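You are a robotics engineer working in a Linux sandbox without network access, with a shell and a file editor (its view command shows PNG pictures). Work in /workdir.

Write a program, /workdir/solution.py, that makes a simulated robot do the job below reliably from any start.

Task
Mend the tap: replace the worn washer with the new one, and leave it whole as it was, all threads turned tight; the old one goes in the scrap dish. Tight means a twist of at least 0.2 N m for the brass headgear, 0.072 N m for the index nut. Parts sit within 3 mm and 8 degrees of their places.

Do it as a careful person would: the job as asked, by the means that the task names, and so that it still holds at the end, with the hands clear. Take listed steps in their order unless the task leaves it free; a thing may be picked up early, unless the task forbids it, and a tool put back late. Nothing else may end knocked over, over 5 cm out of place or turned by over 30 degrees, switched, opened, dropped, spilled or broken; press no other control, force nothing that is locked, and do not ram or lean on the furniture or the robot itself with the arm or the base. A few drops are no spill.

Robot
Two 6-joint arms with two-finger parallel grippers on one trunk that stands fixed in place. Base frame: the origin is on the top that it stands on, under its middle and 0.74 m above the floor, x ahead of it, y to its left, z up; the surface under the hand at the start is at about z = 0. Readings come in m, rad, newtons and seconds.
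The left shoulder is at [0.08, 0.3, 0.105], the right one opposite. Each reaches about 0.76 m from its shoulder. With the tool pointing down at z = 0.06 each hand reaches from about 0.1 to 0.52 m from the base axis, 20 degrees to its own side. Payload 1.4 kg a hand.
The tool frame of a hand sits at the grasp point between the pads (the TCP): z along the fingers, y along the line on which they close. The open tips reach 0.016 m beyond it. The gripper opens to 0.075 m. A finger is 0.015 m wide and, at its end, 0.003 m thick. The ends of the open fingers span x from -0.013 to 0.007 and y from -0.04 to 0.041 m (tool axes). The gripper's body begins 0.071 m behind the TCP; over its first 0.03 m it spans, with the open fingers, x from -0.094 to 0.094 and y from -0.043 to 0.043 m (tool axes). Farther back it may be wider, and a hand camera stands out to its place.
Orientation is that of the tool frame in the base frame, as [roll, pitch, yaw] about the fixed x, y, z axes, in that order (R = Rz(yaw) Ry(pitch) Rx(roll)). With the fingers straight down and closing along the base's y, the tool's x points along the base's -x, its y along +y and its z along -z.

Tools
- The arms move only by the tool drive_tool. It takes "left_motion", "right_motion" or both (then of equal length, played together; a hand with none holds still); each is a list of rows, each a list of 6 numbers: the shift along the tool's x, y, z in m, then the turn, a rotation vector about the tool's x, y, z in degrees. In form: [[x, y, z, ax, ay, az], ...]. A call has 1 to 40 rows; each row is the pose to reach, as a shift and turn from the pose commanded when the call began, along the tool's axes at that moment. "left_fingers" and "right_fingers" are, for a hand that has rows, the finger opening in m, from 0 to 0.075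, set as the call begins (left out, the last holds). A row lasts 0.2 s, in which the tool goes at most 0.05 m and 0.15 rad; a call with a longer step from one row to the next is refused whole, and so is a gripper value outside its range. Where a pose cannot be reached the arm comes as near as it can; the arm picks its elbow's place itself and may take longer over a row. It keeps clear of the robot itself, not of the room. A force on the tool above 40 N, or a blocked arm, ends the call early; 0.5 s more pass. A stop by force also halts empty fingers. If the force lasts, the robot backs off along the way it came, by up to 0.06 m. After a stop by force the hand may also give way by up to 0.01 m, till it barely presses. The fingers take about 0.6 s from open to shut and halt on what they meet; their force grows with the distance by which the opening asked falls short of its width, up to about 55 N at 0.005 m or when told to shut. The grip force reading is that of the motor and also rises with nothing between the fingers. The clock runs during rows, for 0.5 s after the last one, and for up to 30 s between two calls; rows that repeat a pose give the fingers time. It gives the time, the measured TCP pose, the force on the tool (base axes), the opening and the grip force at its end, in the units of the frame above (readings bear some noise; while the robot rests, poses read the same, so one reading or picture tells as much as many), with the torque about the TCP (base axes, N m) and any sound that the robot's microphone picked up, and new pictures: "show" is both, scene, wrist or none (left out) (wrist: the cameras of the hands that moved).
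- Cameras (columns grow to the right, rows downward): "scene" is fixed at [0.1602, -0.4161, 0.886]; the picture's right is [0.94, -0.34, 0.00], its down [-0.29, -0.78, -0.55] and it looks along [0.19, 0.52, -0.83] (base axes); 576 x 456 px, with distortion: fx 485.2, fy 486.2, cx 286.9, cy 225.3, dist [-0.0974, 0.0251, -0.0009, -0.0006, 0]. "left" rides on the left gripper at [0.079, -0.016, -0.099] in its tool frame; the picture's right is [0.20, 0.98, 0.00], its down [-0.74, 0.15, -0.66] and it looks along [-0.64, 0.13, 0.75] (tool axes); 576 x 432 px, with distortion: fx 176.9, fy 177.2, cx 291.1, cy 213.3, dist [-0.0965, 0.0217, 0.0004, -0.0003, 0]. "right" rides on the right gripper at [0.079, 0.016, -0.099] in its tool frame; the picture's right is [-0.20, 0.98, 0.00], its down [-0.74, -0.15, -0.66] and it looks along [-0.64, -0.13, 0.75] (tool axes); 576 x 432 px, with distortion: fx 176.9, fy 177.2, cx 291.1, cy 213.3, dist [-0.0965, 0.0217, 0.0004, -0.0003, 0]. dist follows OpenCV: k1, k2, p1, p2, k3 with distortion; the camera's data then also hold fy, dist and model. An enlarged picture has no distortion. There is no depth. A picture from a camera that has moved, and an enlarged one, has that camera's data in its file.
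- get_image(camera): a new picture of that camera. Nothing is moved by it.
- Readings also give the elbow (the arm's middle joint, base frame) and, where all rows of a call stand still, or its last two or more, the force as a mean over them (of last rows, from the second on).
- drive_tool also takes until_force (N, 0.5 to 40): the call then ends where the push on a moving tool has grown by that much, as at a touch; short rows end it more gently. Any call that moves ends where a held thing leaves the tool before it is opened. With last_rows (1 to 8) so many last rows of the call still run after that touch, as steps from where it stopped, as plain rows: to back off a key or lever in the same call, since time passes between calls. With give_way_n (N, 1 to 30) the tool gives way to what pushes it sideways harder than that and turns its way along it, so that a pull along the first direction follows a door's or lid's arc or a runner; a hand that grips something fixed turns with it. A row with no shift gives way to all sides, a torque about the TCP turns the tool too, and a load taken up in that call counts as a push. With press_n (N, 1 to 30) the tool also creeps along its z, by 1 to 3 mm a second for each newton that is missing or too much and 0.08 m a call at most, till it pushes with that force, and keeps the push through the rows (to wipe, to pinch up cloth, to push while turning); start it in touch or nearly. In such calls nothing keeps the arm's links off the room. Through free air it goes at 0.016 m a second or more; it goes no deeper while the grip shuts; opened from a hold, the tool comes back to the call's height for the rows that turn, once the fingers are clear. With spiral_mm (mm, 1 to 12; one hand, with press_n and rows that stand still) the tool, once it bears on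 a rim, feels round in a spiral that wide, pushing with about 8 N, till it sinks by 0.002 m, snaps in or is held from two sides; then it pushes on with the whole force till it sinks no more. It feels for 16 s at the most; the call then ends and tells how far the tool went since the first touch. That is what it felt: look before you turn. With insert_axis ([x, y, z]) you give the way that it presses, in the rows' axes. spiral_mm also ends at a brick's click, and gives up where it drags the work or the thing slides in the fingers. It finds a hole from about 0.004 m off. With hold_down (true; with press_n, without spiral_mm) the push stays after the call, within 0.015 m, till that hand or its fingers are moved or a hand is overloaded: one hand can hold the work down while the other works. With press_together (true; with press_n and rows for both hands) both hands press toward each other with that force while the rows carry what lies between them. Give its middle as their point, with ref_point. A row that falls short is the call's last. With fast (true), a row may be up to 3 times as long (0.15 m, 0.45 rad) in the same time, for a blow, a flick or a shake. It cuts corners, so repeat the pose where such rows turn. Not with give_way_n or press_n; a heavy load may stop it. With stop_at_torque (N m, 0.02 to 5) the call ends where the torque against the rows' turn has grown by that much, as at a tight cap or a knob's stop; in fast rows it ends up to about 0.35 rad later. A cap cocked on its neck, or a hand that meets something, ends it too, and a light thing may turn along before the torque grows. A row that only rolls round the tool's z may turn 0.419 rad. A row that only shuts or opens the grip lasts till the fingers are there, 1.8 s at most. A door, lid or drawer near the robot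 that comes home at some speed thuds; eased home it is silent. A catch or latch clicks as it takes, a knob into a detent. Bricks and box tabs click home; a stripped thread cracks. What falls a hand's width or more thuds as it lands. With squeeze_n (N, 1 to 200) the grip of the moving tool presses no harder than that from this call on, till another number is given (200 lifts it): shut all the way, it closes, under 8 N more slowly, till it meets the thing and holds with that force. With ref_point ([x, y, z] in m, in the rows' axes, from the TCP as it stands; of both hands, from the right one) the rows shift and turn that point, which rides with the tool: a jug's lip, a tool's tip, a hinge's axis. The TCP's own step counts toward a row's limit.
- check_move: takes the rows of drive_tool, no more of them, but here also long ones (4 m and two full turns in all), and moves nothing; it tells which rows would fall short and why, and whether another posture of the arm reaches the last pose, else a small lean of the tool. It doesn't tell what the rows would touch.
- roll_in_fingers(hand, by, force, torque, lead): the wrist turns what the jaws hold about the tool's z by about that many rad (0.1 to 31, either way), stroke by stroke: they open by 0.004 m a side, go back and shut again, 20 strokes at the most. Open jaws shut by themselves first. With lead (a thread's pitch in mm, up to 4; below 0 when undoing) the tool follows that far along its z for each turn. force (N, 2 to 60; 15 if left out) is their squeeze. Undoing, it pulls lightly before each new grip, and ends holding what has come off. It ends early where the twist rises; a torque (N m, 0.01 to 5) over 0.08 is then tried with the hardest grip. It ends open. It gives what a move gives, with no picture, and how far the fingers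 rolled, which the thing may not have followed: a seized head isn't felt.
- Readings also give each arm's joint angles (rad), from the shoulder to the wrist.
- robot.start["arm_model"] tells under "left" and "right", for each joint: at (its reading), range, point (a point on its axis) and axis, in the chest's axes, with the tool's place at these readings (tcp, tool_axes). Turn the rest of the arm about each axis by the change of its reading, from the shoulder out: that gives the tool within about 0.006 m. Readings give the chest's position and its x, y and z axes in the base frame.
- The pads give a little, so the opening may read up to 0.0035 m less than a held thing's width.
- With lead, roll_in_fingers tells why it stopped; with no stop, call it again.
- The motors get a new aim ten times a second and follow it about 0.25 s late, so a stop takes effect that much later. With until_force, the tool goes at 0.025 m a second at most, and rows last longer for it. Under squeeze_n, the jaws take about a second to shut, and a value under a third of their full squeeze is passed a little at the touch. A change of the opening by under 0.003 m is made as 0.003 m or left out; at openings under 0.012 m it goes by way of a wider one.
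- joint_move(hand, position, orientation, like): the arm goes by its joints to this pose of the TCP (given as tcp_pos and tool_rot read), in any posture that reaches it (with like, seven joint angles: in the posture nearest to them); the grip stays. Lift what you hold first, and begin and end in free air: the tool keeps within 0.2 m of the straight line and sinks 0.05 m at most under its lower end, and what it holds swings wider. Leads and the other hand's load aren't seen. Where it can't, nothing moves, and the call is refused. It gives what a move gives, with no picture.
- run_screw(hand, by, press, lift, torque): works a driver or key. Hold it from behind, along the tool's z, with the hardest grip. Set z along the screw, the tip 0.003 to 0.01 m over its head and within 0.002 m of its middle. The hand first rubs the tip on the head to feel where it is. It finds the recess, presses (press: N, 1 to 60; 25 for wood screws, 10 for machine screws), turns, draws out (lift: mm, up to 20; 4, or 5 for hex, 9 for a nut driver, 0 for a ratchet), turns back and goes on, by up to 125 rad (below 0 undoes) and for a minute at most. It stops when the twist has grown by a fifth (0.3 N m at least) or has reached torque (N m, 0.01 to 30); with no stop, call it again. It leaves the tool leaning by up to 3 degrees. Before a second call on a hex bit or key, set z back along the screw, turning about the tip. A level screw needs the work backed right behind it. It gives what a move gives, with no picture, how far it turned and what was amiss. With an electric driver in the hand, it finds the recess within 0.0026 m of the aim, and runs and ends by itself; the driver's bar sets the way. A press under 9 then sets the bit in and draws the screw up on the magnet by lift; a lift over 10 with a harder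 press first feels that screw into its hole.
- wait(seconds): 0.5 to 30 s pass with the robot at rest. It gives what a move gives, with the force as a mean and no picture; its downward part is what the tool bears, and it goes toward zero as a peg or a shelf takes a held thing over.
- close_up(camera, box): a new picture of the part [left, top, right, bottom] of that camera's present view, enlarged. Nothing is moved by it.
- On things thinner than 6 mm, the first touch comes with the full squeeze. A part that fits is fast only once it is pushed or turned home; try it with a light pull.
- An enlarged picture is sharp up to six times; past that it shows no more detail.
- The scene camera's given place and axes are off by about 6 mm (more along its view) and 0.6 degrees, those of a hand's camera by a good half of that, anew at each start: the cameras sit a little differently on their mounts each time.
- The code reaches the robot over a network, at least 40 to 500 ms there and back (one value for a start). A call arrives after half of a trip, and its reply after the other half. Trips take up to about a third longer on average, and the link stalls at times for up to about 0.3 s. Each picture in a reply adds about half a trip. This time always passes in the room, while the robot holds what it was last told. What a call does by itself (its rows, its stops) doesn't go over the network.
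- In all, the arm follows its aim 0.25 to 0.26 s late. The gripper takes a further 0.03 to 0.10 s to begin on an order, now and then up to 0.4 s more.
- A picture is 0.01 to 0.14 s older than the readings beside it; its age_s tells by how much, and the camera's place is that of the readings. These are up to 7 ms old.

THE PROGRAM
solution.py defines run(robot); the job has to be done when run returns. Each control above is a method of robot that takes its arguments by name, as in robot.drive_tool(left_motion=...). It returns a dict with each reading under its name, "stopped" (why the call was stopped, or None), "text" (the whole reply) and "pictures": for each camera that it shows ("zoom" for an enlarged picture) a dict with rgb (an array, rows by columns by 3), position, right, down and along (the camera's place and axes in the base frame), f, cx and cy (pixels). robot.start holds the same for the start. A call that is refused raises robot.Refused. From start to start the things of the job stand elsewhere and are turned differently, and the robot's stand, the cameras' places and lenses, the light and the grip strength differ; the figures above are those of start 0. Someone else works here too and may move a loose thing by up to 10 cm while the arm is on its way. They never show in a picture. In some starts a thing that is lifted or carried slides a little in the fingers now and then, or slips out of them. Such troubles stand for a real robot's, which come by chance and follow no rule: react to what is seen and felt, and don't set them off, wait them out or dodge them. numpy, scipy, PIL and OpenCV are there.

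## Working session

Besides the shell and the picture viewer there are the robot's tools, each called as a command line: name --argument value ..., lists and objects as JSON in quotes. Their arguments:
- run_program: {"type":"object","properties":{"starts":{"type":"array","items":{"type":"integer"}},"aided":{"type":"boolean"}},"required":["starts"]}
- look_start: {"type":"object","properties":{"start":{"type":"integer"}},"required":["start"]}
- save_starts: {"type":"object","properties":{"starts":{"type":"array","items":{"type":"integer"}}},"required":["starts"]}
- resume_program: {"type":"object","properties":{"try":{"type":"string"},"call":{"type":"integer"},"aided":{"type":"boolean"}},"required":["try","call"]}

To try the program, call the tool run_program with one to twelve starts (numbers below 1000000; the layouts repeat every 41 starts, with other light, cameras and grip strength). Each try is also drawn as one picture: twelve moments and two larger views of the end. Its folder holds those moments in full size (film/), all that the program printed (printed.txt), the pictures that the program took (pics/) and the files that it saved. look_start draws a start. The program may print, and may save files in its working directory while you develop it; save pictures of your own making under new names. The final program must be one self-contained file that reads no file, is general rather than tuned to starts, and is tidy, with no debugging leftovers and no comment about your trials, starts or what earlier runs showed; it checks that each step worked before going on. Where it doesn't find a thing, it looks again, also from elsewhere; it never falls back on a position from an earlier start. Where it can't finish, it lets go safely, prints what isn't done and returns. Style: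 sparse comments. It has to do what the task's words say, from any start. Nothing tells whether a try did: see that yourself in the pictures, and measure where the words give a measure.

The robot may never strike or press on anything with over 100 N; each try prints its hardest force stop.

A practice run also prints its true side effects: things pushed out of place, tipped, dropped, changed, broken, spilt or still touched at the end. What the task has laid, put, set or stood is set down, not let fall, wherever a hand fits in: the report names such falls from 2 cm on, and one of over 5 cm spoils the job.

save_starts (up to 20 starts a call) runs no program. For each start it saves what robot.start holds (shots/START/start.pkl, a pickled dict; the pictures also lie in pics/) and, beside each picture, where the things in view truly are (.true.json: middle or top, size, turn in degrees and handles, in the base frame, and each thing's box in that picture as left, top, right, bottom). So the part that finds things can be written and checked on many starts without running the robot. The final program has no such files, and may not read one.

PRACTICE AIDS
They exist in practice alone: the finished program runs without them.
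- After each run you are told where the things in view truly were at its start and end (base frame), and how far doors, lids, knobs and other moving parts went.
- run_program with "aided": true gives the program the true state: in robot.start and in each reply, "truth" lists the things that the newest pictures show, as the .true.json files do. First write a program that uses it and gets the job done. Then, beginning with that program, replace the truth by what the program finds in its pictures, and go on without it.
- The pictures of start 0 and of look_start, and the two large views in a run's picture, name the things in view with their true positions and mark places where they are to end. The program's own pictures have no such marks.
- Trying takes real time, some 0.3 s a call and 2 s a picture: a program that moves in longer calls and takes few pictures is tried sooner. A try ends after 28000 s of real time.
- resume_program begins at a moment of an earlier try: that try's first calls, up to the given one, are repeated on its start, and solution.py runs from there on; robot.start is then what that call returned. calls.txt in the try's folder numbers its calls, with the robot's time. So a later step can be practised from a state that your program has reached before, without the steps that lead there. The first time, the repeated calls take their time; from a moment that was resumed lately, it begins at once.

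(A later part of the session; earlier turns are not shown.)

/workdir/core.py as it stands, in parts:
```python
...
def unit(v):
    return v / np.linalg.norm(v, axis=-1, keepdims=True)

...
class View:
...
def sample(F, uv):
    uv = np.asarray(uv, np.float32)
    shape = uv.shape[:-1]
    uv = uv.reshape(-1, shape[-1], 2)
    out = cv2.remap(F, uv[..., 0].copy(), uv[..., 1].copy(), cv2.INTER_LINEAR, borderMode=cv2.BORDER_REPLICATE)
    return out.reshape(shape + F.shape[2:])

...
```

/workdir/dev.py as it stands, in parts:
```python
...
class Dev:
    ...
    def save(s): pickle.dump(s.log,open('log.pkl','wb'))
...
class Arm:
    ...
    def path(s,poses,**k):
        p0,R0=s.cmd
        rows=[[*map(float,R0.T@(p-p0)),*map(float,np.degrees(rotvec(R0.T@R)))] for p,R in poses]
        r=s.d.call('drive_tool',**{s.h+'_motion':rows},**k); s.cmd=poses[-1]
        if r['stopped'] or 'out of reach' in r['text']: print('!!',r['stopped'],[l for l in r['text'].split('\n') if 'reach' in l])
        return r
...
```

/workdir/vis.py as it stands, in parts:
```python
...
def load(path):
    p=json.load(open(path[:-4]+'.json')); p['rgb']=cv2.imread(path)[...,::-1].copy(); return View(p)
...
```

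```bash
cd /workdir && cat job.py harness.py solution.py last.sh mont.py; ls runs | tail -30
```

```text
from harness import *
class Job:
    def __init__(s,rob):
        s.rob=rob; s.L=Arm(rob,'left'); s.R=Arm(rob,'right')
    def attach(s,rob): s.rob=s.L.robot=s.R.robot=rob
    def look(s,rough=False,tag=None,arm=None):
        L=arm or s.L; v=fit_bench(L.picture(),rough); L.correct(v)
        if tag: keep(s.rob,tag,v,L)
        return v
    def zoom(s,tag,P,half=48,arm=None):
        L=arm or s.L; v=L.picture(P,half); keep(s.rob,tag,v,L,left=s.L.pose()); return v
    def tr(s,*names):
        for n in names:
            t=s.rob.truth.get(n)
            print('   T',n,None if t is None else ((np.array(t['centre'])-s.L.origin)*1000,t['yaw'],t['tilt'],t['foot_top_z']))
    def begin(s):
        L,R=s.L,s.R
        T=np.array(s.rob.truth['index nut']['centre']); T[2]=0
        p,_=R.pose(); R.move([p[0],p[1],.22],attitude(0,.5))
        p,_=L.pose(); L.move([p[0],p[1],.2],attitude(0,.4))
        L.origin=R.origin=T; s.az=L.bearing(np.zeros(3))
        P=np.array([-.05,0,.2]); L.jump(P,attitude(s.az,.4)); s.look(True,'wide')
        P=np.array([-.12,-.1,.2]); L.move(P,attitude(L.bearing(P),.4))
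        P[2]=.075; L.move(P,attitude(L.bearing(P))); print('calibrated',L.calibrate())
        P[2]=.19; L.move(P,attitude(L.bearing(P),.35))
        L.move([0,0,.17],attitude(s.az)); s.look(tag='wide')
    def watch(s):
        R=s.R; a=s.az+np.pi/2-.1; d=np.array([np.cos(a),np.sin(a),0])
        R.move(-d*.16+Z*.2,attitude(a,.55)); v=s.look(True,'rwide',R); print('right',len(v.obs[0]),R.error*1000,R.shift*1000)
        R.move(-d*.14+Z*.1,attitude(a+.11,.97)); c=R.camera(); v=s.look(False,'rwide',R); print('right',len(v.obs[0]),(v.c-c.c)*1000,np.degrees(rotvec(v.R@c.R.T)),v.c*1000,R.q)
    def turn(s,z0,z1,a0,a1,**k):
        L=s.L; n=int(abs(a1-a0)/.12)+1; q=L.q; path=[]
        for i in range(1,n+1):
            q=L.joints(np.array([0,0,z0+(z1-z0)*i/n]),attitude(s.az+a0+(a1-a0)*i/n),q); path.append(q)
        L.follow(path,**k)
def resume(robot,path):
    n,J=pickle.load(open(path,'rb')); rob=Rob(robot,n); J.attach(rob); return rob,J
import pickle,os,numpy as np,cv2
from core import *
np.set_printoptions(precision=2,suppress=True,linewidth=220)
class Rob:
    """Counts calls and keeps the newest truth."""
    def __init__(s,robot,n=0):
        s.r=robot; s.start=robot.start; s.n=n; s.truth={}; s.Refused=robot.Refused; s.see(robot.start); s.k=0
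    def see(s,r):
        for t in r.get('truth') or []: s.truth[t['name']]=t
    def __getattr__(s,name):
        if name.startswith('__'): raise AttributeError
        def f(**k):
            r=getattr(s.r,name)(**k); s.n+=1; s.see(r); s.last=r
            for l in r['text'].split('\n'):
                if name in ('drive_tool','wait','joint_move') and not l.startswith(('t:','left_','right_','chest','left joints','right joints')) and l.strip(): print('  ##',s.n,l[:200])
            return r
        return f
    def __reduce__(s): return (type(None),())
def keep(rob,tag,view,arm=None,**k):
    d=dict(view=view,n=rob.n,truth=dict(rob.truth),**k)
    if arm: d.update(q=arm.q,aim=arm.aim,error=arm.error,mount=arm.mount,gap=arm.gap,pose=arm.pose(),origin=arm.origin)
    rob.k+=1; pickle.dump(d,open(f'v_{rob.k:03d}_{tag}.pkl','wb'))
def show(arm,tag='',target=None):
    p,R=arm.pose(); z=R[:,2]; yaw=np.degrees(np.arctan2(-R[0,1],R[1,1]))
    print(arm.robot.n,tag,'p',(p-(0 if target is None else target))*1000,f'yaw {yaw:.1f} tilt {np.degrees(np.arctan2(-R[2,0],-R[2,2])):.1f} side {np.degrees(np.arcsin(R[2,1])):.1f}','lag',np.round((arm.aim-arm.q-arm.lag.mean(0))*1000),'F',arm.force,'T',arm.torque,f'gap {arm.gap*1000:.1f}',arm.reply.get(arm.side+'_grasp_force'))
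def checkpoint(rob,obj,tag):
    pickle.dump((rob.n,obj),open(f'cp_{tag}.pkl','wb')); print('checkpoint',tag,'call',rob.n)
def draw(v,pts,out=None,col=(255,0,255),up=2,im=None):
    if im is None: im=cv2.resize(v.rgb,None,fx=up,fy=up,interpolation=cv2.INTER_CUBIC)
    for u in np.asarray(pts).reshape(-1,2):
        if np.abs(u).max()<5000:
            x,y=(int(round(a)) for a in (u+.5)*up-.5); cv2.rectangle(im,(x,y),(x+(up>1),y+(up>1)),col,-1)
    if out: cv2.imwrite(out,im[...,::-1])
    return im
import sys; sys.path.insert(0,'/workdir')
from job import *
def run(robot):
    rob=Rob(robot); J=Job(rob); L=J.L; J.begin(); J.watch(); A=np.radians(50)
    J.zoom('lring',[0,0,.13]); J.zoom('rring',[0,0,.1],48,J.R)
    z=.1358; P=np.array([0,0,z])
    p,R=L.above(P,attitude(J.az-A),.018)
    L.move(p,R,left_fingers=.032); J.look(); L.trim(p,.001,.002)
    L.lower(z+.001); L.trim(P,.001); 
    for i in range(3):
        L.fingers(0,rows=4,squeeze_n=40); g=L.gap; p=L.pose()[0]
        J.turn(z,z+.0005,-A,A,learn=False); J.zoom('rring',[0,0,.1],48,J.R); z+=.00055
        print(p*1000,g,L.reply['left_grasp_force'],[int(rob.truth[n]['yaw']) for n in ('index nut','cross handle','brass headgear')])
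        if i<2: L.fingers(.03); J.turn(z,z,A,-A); L.trim(Z*z,.0015,.001)
    L.fingers(0,rows=4,squeeze_n=200); print('max grip',L.reply['left_grasp_force'])
#!/bin/bash
# newest run folders
n=$(ls /workdir/runs | tail -1 | cut -c1-3); ls -d /workdir/runs/${n}_*
import sys
from PIL import Image
def mont(files,out,cols=2,w=None):
    ims=[Image.open(f).convert('RGB') for f in files]
    if w: ims=[i.resize((w,int(i.height*w/i.width)),Image.LANCZOS) for i in ims]
    W=max(i.width for i in ims);H=max(i.height for i in ims)
    rows=(len(ims)+cols-1)//cols
    M=Image.new('RGB',(W*cols,H*rows))
    for k,i in enumerate(ims): M.paste(i,((k%cols)*W,(k//cols)*H))
    M.save(out)
if __name__=='__main__':
    mont(sys.argv[4:],sys.argv[1],int(sys.argv[2]),int(sys.argv[3]) or None)
002_start1
003_start0
004_start0
005_start0
006_start0
007_start3
008_start0
008_start16
008_start5
008_start9
009_start0
010_start14
010_start5
010_start9
011_start0
012_start0
013_start0
014_start0
015_start0
016_start0
017_start0
018_start0
019_start0
020_start14
020_start16
020_start5
020_start9
```

View /workdir/start0/pics/000_scene.png

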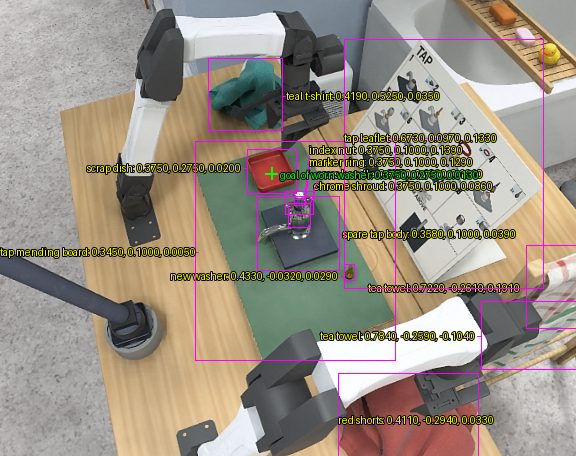

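```bash
cd /workdir && ls runs/018_start0 runs/019_start0 runs/020_start5 shots/0 shots/0/pics; python -c "
import json
for t in json.load(open('shots/0/pics/000_scene.true.json')) if True else []: print(t)
" | cut -c1-420
```

```text
runs/018_start0:
calls.txt
cp_up.pkl
film
film.png
pics
printed.txt
solution.py
v_001_rwide.pkl
v_002_rzoom.pkl
v_003_up.pkl
v_004_rzoom.pkl
v_005_up.pkl
v_006_rzoom.pkl
v_007_rzoom.pkl

runs/019_start0:
calls.txt
film
film.png
pics
printed.txt
solution.py
v_001_r.pkl
v_002_r.pkl
v_003_r.pkl
v_004_r.pkl
v_005_r.pkl
v_006_r.pkl
v_007_r.pkl
v_008_r.pkl
v_009_r.pkl
v_010_r.pkl
v_011_r.pkl
v_012_r.pkl
v_013_r.pkl
v_014_r.pkl
v_015_r.pkl
v_016_r.pkl
v_017_r.pkl
v_018_r.pkl
v_019_r.pkl
v_020_r.pkl
v_021_r.pkl
v_022_r.pkl
v_023_r.pkl
v_024_r.pkl
v_025_r.pkl
v_026_r.pkl
v_027_r.pkl
v_028_r.pkl
v_029_r.pkl
v_030_r.pkl
v_031_r.pkl
v_032_r.pkl
v_033_r.pkl

runs/020_start5:
calls.txt
film
film.png
pics
printed.txt
solution.py
v_001_wide.pkl
v_002_wide.pkl
v_003_rwide.pkl
v_004_rwide.pkl
v_005_lring.pkl
v_006_rring.pkl
v_007_rring.pkl
v_008_rring.pkl
v_009_rring.pkl

shots/0:
pics
start.pkl

shots/0/pics:
000_left.json
000_left.png
000_left.true.json
000_right.json
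000_right.png
000_right.true.json
000_scene.json
000_scene.png
000_scene.true.json
time_s
things
```

```bash
cd /workdir && python -c "
import json
d=json.load(open('shots/0/pics/000_scene.true.json'))
for t in d['things']: print(t)
" | cut -c1-330; cat > vv.py <<'E'
import sys,pickle,glob,numpy as np,cv2
from harness import *
from PIL import Image
def load(p): return pickle.load(open(p,'rb'))
def sheet(ims,out,cols,w=None):
    ims=[Image.fromarray(np.ascontiguousarray(i)) for i in ims]
    if w: ims=[i.resize((w,int(i.height*w/i.width)),Image.LANCZOS) for i in ims]
    W=max(i.width for i in ims);H=max(i.height for i in ims)
    M=Image.new('RGB',(W*cols,H*((len(ims)+cols-1)//cols)))
    for k,i in enumerate(ims): M.paste(i,((k%cols)*W,(k//cols)*H))
    M.save(out)
if __name__=='__main__':
    sheet([load(p)['view'].rgb for p in sys.argv[4:]],sys.argv[1],int(sys.argv[2]),int(sys.argv[3]) or None)
E
python vv.py /tmp/a.png 3 576 runs/018_start0/v_00{1,2,3,4,5,7}*.pkl runs/020_start5/v_00{2,4,5}*.pkl
```

```text
{'name': 'new washer', 'centre': [0.433, -0.032, 0.029], 'size': [0.019, 0.019, 0.04], 'yaw': -34.0, 'tilt': 0, 'foot_top_z': [0.009, 0.049], 'box': [344, 264, 354, 280]}
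{'name': 'brass headgear', 'centre': [0.375, 0.1, 0.1], 'size': [0.034, 0.032, 0.082], 'yaw': -90.0, 'tilt': 0, 'foot_top_z': [0.059, 0.141]}
{'name': 'chrome shroud', 'centre': [0.375, 0.1, 0.086], 'size': [0.045, 0.044, 0.037], 'yaw': -90.0, 'tilt': 0, 'foot_top_z': [0.068, 0.105], 'box': [288, 203, 310, 227]}
{'name': 'cross handle', 'centre': [0.375, 0.1, 0.121], 'size': [0.057, 0.057, 0.012], 'yaw': -90.0, 'tilt': 0, 'foot_top_z': [0.115, 0.127], 'box': [285, 191, 313, 214]}
{'name': 'marker ring', 'centre': [0.375, 0.1, 0.129], 'size': [0.022, 0.021, 0.005], 'yaw': -90.0, 'tilt': 0, 'foot_top_z': [0.127, 0.132], 'box': [294, 199, 305, 205]}
{'name': 'index nut', 'centre': [0.375, 0.1, 0.139], 'size': [0.02, 0.02, 0.014], 'yaw': -90.0, 'tilt': 0, 'foot_top_z': [0.132, 0.146], 'box': [294, 191, 305, 203]}
{'name': 'tap scrap', 'top': [0.375, 0.275, 0.013], 'size': [0.094, 0.084], 'yaw': -90.0}
{'name': 'red shorts', 'centre': [0.411, -0.294, 0.033], 'corners': [[0.466, -0.195, 0.002], [0.322, -0.233, 0.042], [0.366, -0.416, 0.002], [0.531, -0.362, 0.011]], 'top_z': 0.116, 'own_corners': [[0.363, -0.284, 0.001], [0.369, -0.402, 0.001], [0.478, -0.414, 0.005], [0.504, -0.266, 0.003]], 'lies_open': 0.18, 'neck': [0.433, 
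{'name': 'scrap dish', 'centre': [0.375, 0.275, 0.02], 'size': [0.1, 0.09, 0.022], 'yaw': -90.0, 'tilt': 0, 'foot_top_z': [0.009, 0.031], 'box': [247, 149, 296, 193]}
{'name': 'spare tap body', 'centre': [0.358, 0.1, 0.039], 'size': [0.15, 0.154, 0.06], 'yaw': -90.0, 'tilt': 0, 'foot_top_z': [0.009, 0.069], 'box': [257, 196, 339, 270]}
{'name': 'tap mending board', 'centre': [0.345, 0.1, 0.005], 'size': [0.5, 0.27, 0.009], 'yaw': -90.0, 'tilt': 0, 'foot_top_z': [0.0, 0.009], 'box': [195, 141, 395, 360]}
{'name': 'teal t-shirt', 'centre': [0.419, 0.525, 0.035], 'corners': [[0.457, 0.61, 0.01], [0.31, 0.593, 0.004], [0.391, 0.425, 0.006], [0.521, 0.462, 0.007]], 'top_z': 0.128, 'own_corners': [[0.338, 0.53, 0.002], [0.414, 0.548, 0.001], [0.435, 0.427, 0.001], [0.358, 0.598, 0.003]], 'lies_open': 0.17, 'neck': [0.511, 0.472, 0.00
{'name': 'tea towel', 'centre': [0.722, -0.261, 0.191], 'corners': [[0.858, -0.251, 0.112], [0.594, -0.248, 0.311], [0.59, -0.276, 0.157], [0.839, -0.274, 0.31]], 'top_z': 0.316, 'own_corners': [[0.856, -0.25, 0.088], [0.611, -0.25, 0.066], [0.593, -0.272, 0.082], [0.833, -0.266, 0.065]], 'lies_open': 0.1, 'box': [526, 245, 588,
{'name': 'tap leaflet', 'centre': [0.673, 0.097, 0.133], 'size': [0.42, 0.193, 0.265], 'yaw': -91.0, 'tilt': 0, 'foot_top_z': [0.0, 0.265], 'box': [344, 39, 543, 288]}
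{'name': 'tea towel', 'centre': [0.784, -0.259, -0.104], 'corners': [[0.93, -0.248, -0.158], [0.644, -0.247, 0.009], [0.64, -0.27, -0.111], [0.913, -0.272, -0.011]], 'top_z': 0.015, 'own_corners': [[0.927, -0.249, -0.205], [0.661, -0.246, -0.229], [0.642, -0.265, -0.205], [0.913, -0.268, -0.225]], 'lies_open': 0.1, 'box': [481, 
```

View /tmp/a.png

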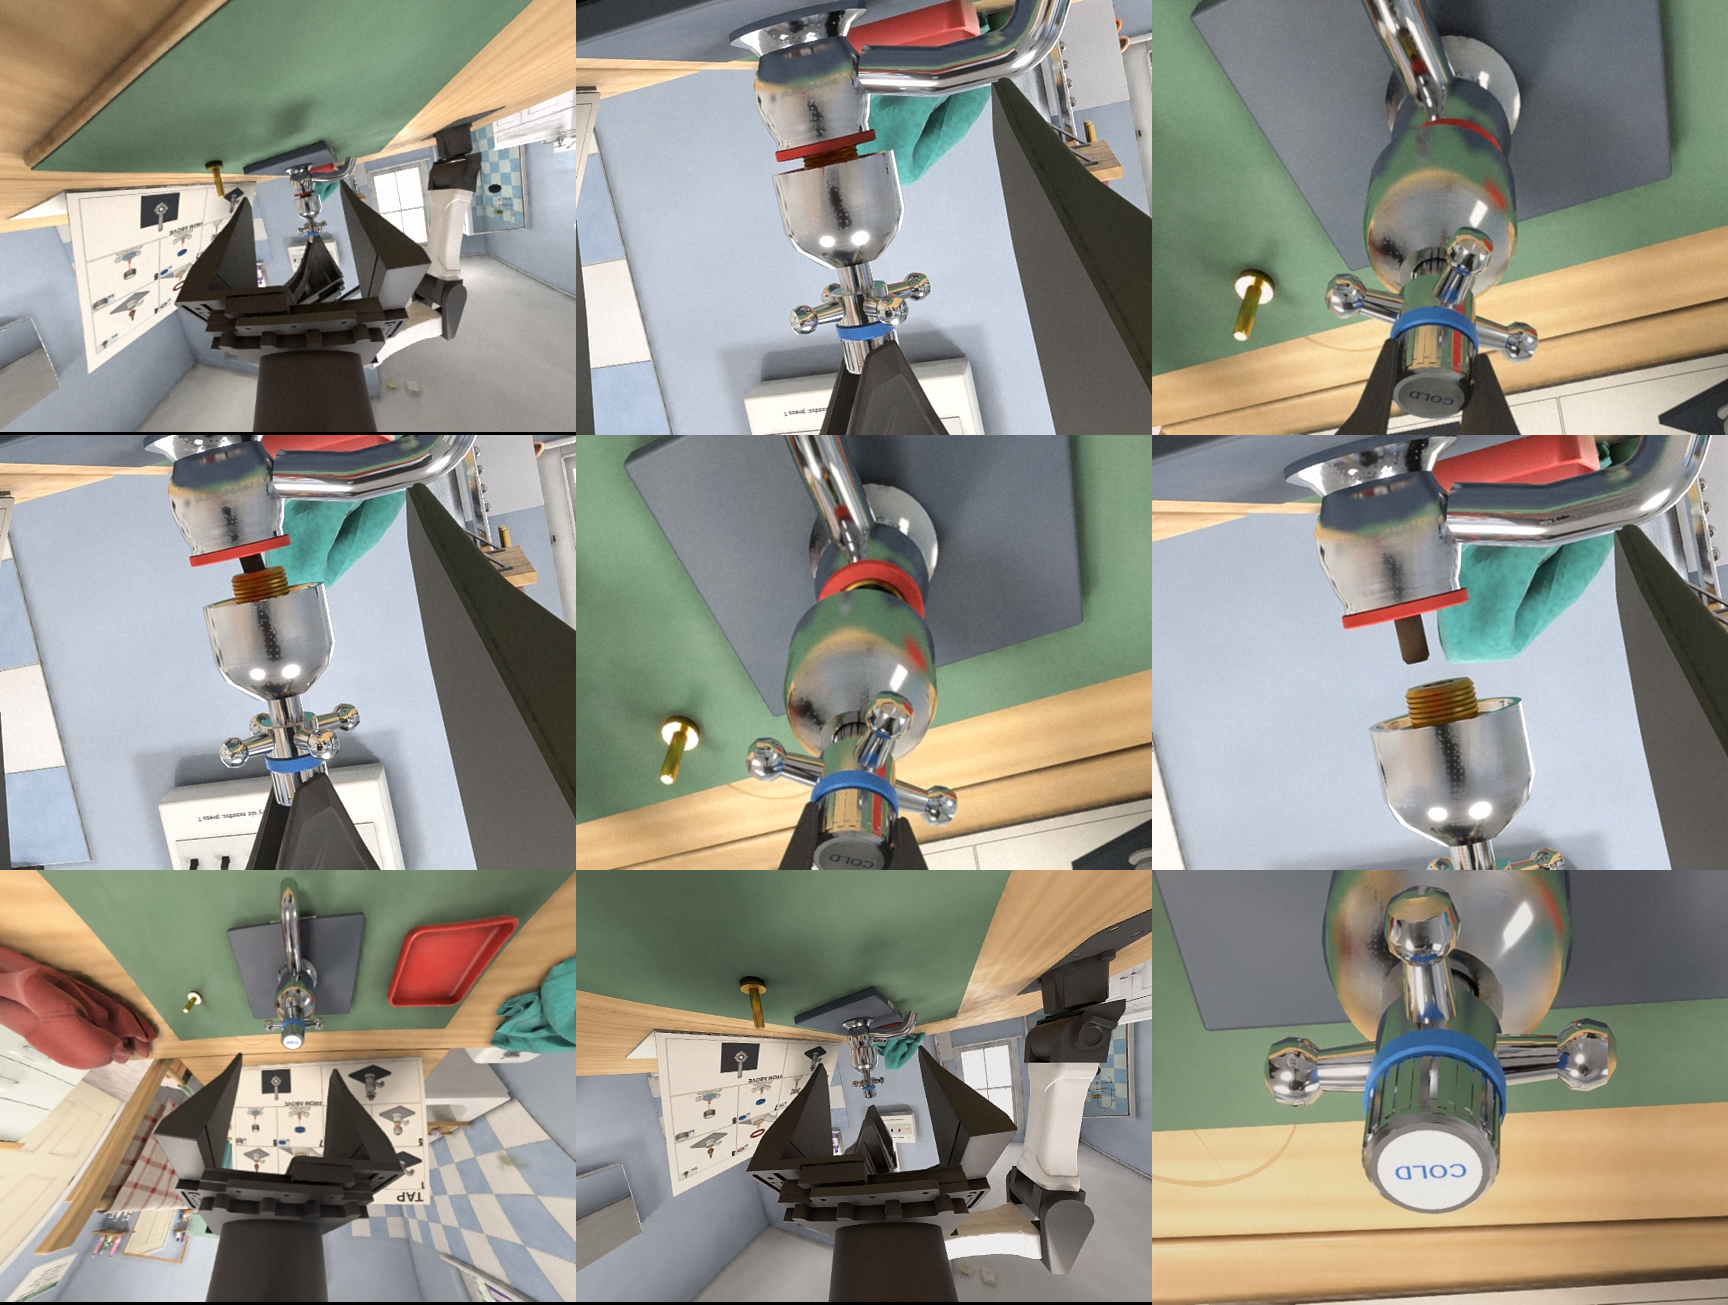

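```bash
cd /workdir && cat > /tmp/s1.py <<'E'
import sys; sys.path.insert(0,'/workdir')
from vv import *
def rect(v,step=2e-4):
    n=unit(-v.c*[1,1,0]); t=np.cross(n,Z)
    u=np.arange(-.045,.045,step); z=np.arange(.175,.045,-step)
    return sample(v.rgb,v.px(u[None,:,None]*t+z[:,None,None]*Z))
fs=sorted(glob.glob('runs/018_start0/v_*rzoom.pkl'))+sorted(glob.glob('runs/020_*/v_006*.pkl'))
ims=[]
for f in fs:
    v=load(f)['view']; print(f,v.c*1000,v.f); ims.append(rect(v))
sheet(ims,'/tmp/a.png',4)
E
python /tmp/s1.py; python - <<'E'
import json,glob,numpy as np
for k in range(20):
    d={t['name']:t for t in json.load(open(f'/workdir/shots/{k}/pics/000_scene.true.json'))['things']}
    T=np.array(d['index nut']['centre']); w=np.array(d['new washer']['centre']) if 'new washer' in d else T*np.nan
    print(k,T[:2],np.round(w-T,3)[:2],'r %.3f'%np.hypot(*(w[:2]-[.06,.3])),np.round(np.array(d['tap leaflet']['centre'])-T,3)[:2],[n for n in d if n not in('new washer','brass headgear','chrome shroud','cross handle','marker ring','index nut','tap scrap','scrap dish','spare tap body','tap mending board','tap leaflet','tea towel')])
E
```

```text
runs/018_start0/v_002_rzoom.pkl [ -70.84 -294.38   65.44] [829.8 829.8]
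runs/018_start0/v_004_rzoom.pkl [ -70.84 -294.38   65.44] [830.4 830.4]
runs/018_start0/v_006_rzoom.pkl [ -70.84 -294.38   65.44] [830.4 830.4]
runs/018_start0/v_007_rzoom.pkl [ -70.84 -294.38   65.44] [1043. 1043.]
runs/020_start14/v_006_rring.pkl [-162.5  -214.26   96.4 ] [1043. 1043.]
runs/020_start16/v_006_rring.pkl [-147.36 -245.28   98.89] [1045. 1045.]
runs/020_start5/v_006_rring.pkl [-109.92 -288.34   99.46] [1045. 1045.]
runs/020_start9/v_006_rring.pkl [-123.83 -279.18  102.47] [1043. 1043.]
0 [0.375 0.1  ] [ 0.058 -0.132] r 0.499 [ 0.298 -0.003] ['red shorts', 'teal t-shirt']
1 [0.375 0.2  ] [ 0.088 -0.149] r 0.474 [0.281 0.03 ] ['red shorts', 'teal t-shirt']
2 [0.375 0.2  ] [ 0.064 -0.203] r 0.485 [0.303 0.013] ['red shorts', 'teal t-shirt']
3 [0.375 0.15 ] [-0.01  -0.128] r 0.413 [0.296 0.054] ['red shorts', 'teal t-shirt']
4 [0.375 0.1  ] [-0.063 -0.243] r 0.510 [0.28  0.021] ['red shorts', 'teal t-shirt']
5 [0.375 0.2  ] [ 0.017 -0.161] r 0.422 [0.285 0.039] ['red shorts', 'teal t-shirt']
6 [0.375 0.2  ] [-0.079 -0.159] r 0.350 [0.289 0.057] ['red shorts', 'teal t-shirt']
7 [0.375 0.2  ] [ 0.059 -0.227] r 0.497 [0.27  0.073] ['red shorts', 'teal t-shirt']
8 [0.375 0.1  ] [ 0.053 -0.108] r 0.480 [0.288 0.005] ['red shorts', 'teal t-shirt']
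9 [0.325 0.2  ] [-0.001 -0.104] r 0.334 [0.307 0.02 ] ['red shorts', 'teal t-shirt']
10 [0.325 0.15 ] [ 0.013 -0.135] r 0.398 [0.309 0.052] ['red shorts', 'teal t-shirt']
11 [0.325 0.15 ] [-0.021 -0.111] r 0.357 [ 0.308 -0.001] ['red shorts', 'teal t-shirt']
12 [0.375 0.1  ] [ 0.014 -0.237] r 0.547 [ 0.294 -0.042] ['red shorts', 'teal t-shirt']
13 [0.325 0.2  ] [ 0.    -0.123] r 0.346 [0.308 0.034] ['red shorts', 'teal t-shirt']
14 [0.325 0.15 ] [ 0.027 -0.134] r 0.407 [0.302 0.028] ['red shorts', 'teal t-shirt']
15 [0.325 0.15 ] [ 0.091 -0.162] r 0.473 [0.3   0.016] ['red shorts', 'teal t-shirt']
16 [0.375 0.15 ] [ 0.05  -0.174] r 0.488 [ 0.305 -0.011] ['red shorts', 'teal t-shirt']
17 [0.375 0.1  ] [ 0.044 -0.212] r 0.546 [0.315 0.013] ['red shorts', 'teal t-shirt']
18 [0.375 0.15 ] [ 0.02  -0.156] r 0.454 [0.277 0.011] ['red shorts', 'teal t-shirt']
19 [0.325 0.1  ] [ 0.037 -0.221] r 0.518 [0.285 0.009] ['red shorts', 'teal t-shirt']
```

View /tmp/a.png

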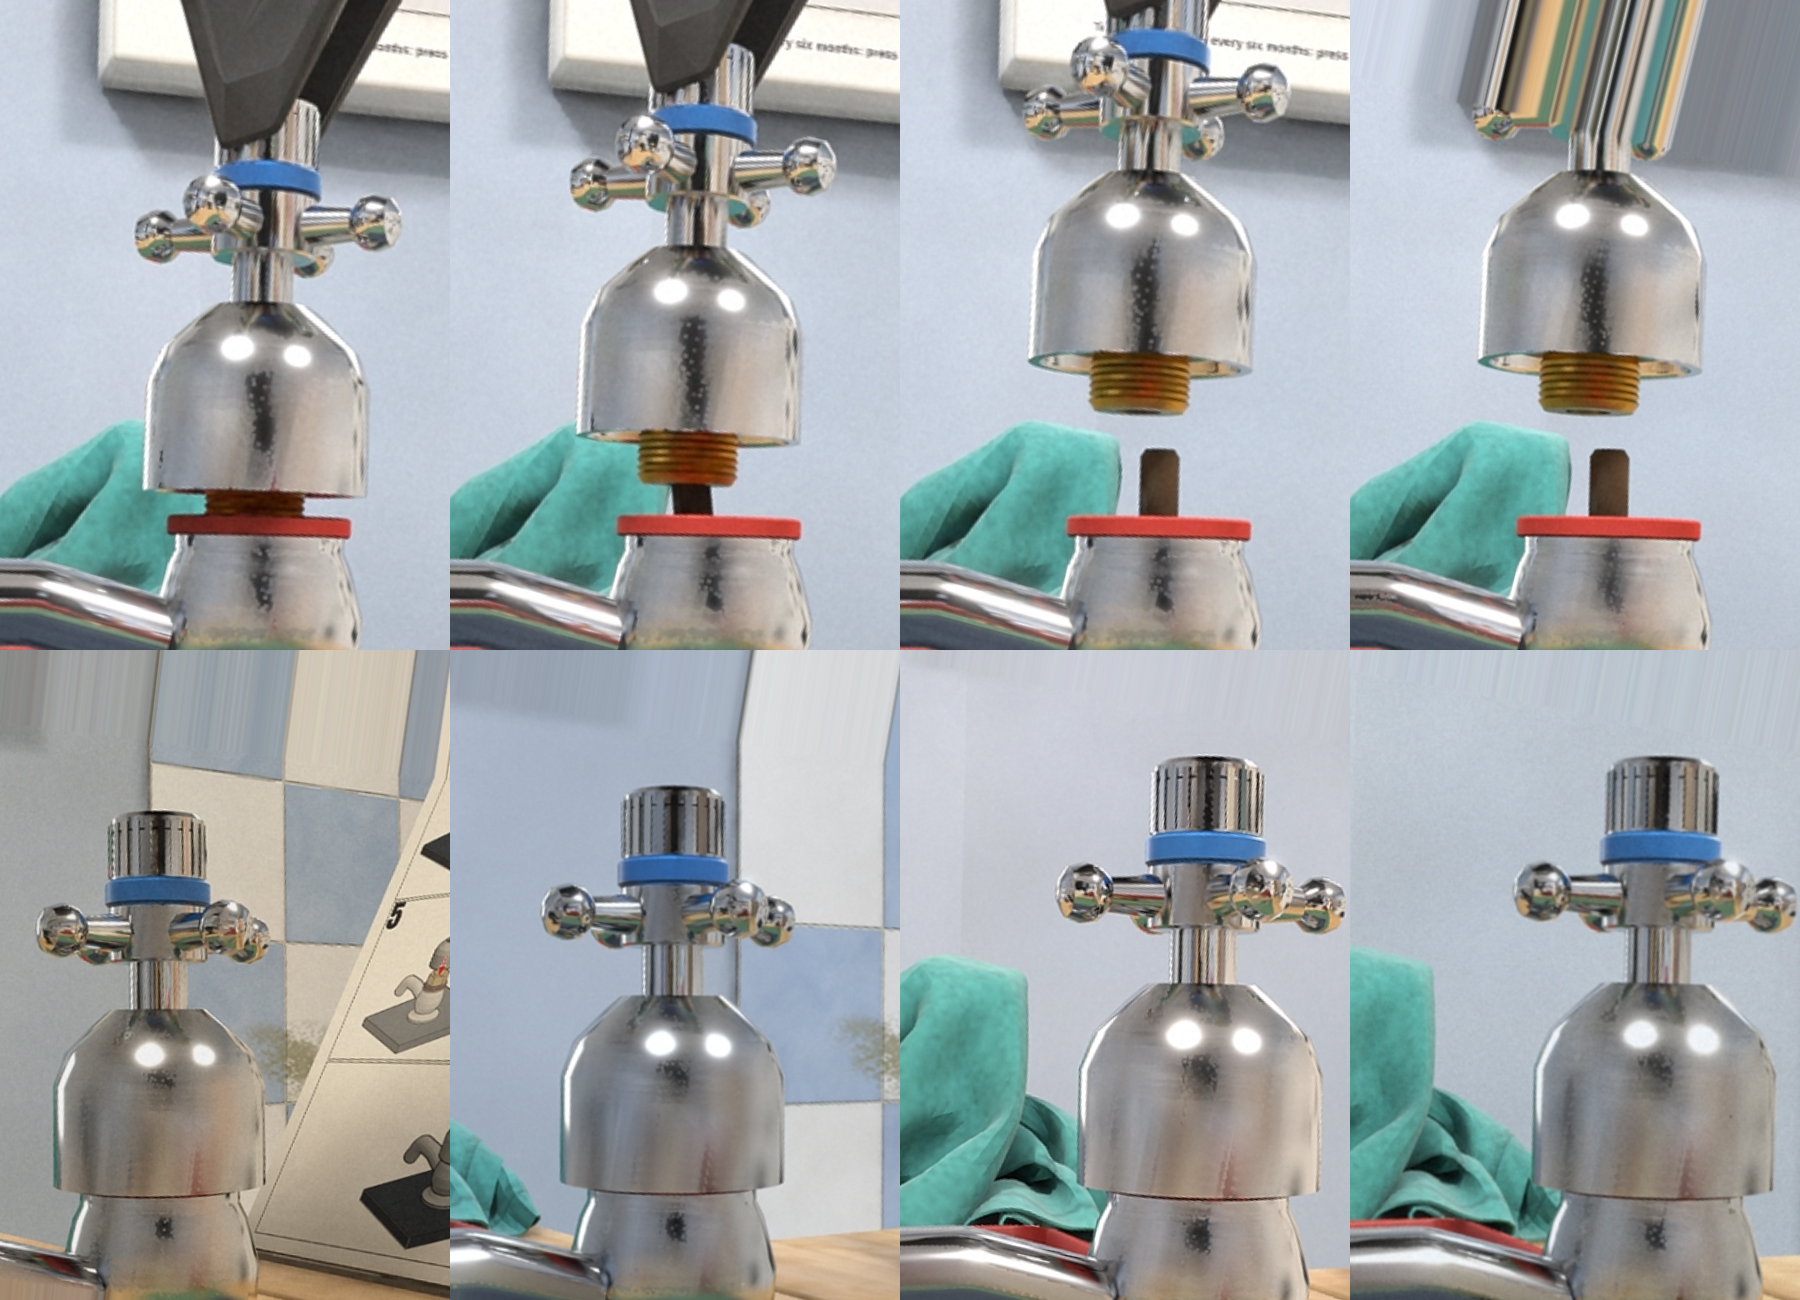

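```bash
cd /workdir && df -h . | tail -1; du -sh runs; cat runs/018_start0/printed.txt | cut -c1-220 | head -40; head -5 runs/020_start5/calls.txt | cut -c1-200; tail -2 runs/020_start5/calls.txt | cut -c1-200; python - <<'E'
import pickle
s=pickle.load(open('/workdir/shots/0/start.pkl','rb'))
print(s['arm_model']['left']['range']); print(s['arm_model']['left']['point']); print(s['arm_model']['right']['range'])
print({k:(v if k!='rgb' else v.shape) for k,v in s['pictures']['scene'].items()})
E
```

```text
/dev/vda        252G  1.9G   80G   3% /
393M	runs
101 mid p [  1.61  -0.65 144.73] yaw -32.3 tilt 14.3 side 0.4 lag [ -3. -16.   5.   0.  -7.  -3.] F [ 0.6 -0.8 -1.7] T [0.   0.01 0.  ] gap 18.8 42.3
   T brass headgear (array([ -1.,  -2., 108.]), -132.0, 1, [0.067, 0.149])
198
106 up p [ -1.68   0.47 155.2 ] yaw -32.6 tilt 14.1 side 0.0 lag [-2. -7. -0. -6. -0.  2.] F [ 1.5 -0.7 -1.9] T [0.   0.01 0.01] gap 18.8 42.7
   T brass headgear (array([ -5.,  -1., 119.]), -132.0, 1, [0.077, 0.16])
   T worn washer None
   T fibre seal (array([ 0.,  0., 69.]), -90.0, 0, [0.067, 0.071])
109 up p [ -1.16   0.38 170.03] yaw -32.4 tilt 13.7 side -0.0 lag [ -1. -12.   1.  -8.   0.  -1.] F [-1.   0.1 -3.4] T [-0.01  0.02  0.  ] gap 18.8 42.7
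   T brass headgear (array([ -5.,  -1., 133.]), -132.0, 1, [0.092, 0.175])
   T worn washer (array([-1.,  0., 65.]), -97.0, 0, [0.045, 0.085])
   T fibre seal (array([ 0.,  0., 69.]), -90.0, 0, [0.067, 0.071])
checkpoint up call 112
1 2.5 s drive_tool
2 4.8 s drive_tool
3 6.0 s joint_move
4 6.2 s get_image
5 9.0 s drive_tool
39 74.4 s close_up
40 76.1 s drive_tool
[[-2.58309, 3.01942], [-1.53589, 2.05949], [0.0, 0.0], [0.03491, 3.05433], [-1.53589, 1.53589], [0.03491, 3.10669], [-2.05949, 2.05949]]
[[0.06, 0.3, -0.0409], [0.08, 0.2997, 0.0], [0.08, 0.2997, 0.0], [0.1912, 0.2984, 0.2395], [0.4431, 0.2953, 0.2501], [0.4828, 0.2949, 0.1762], [0.4433, 0.2947, 0.1408]]
[[-2.58309, 3.01942], [-1.53589, 2.05949], [0.0, 0.0], [0.03491, 3.05433], [-1.53589, 1.53589], [0.03491, 3.10669], [-2.05949, 2.05949]]
{'position': array([ 0.1602, -0.4161,  0.886 ]), 'right': array([ 0.9394, -0.3428,  0.    ]), 'down': array([-0.2857, -0.7827, -0.553 ]), 'along': array([ 0.1896,  0.5195, -0.8332]), 'f': 485.2, 'cx': 286.9, 'cy': 225.3, 'fy': 486.2, 'dist': array([-0.0974,  0.0251, -0.0009, -0.0006,  0.    ]), 'model': 'radial', 'age_s': 0.102, 'rgb': (456, 576, 3)}
```

```bash
cd /workdir && cat > /tmp/s2.py <<'E'
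import sys; sys.path.insert(0,'/workdir')
from vv import *
import json
ims=[]
for k in range(20):
    s=load(f'shots/{k}/start.pkl'); v=View(s['pictures']['scene'])
    x=np.arange(.65,.1,-.002); y=np.arange(.5,-.25,-.002)
    P=x[:,None,None]*X+y[None,:,None]*Y+Z*.016
    ims.append(sample(v.rgb,v.px(P)))
sheet(ims,'/tmp/a.png',5)
E
python /tmp/s2.py
```

```text
(no output)
```

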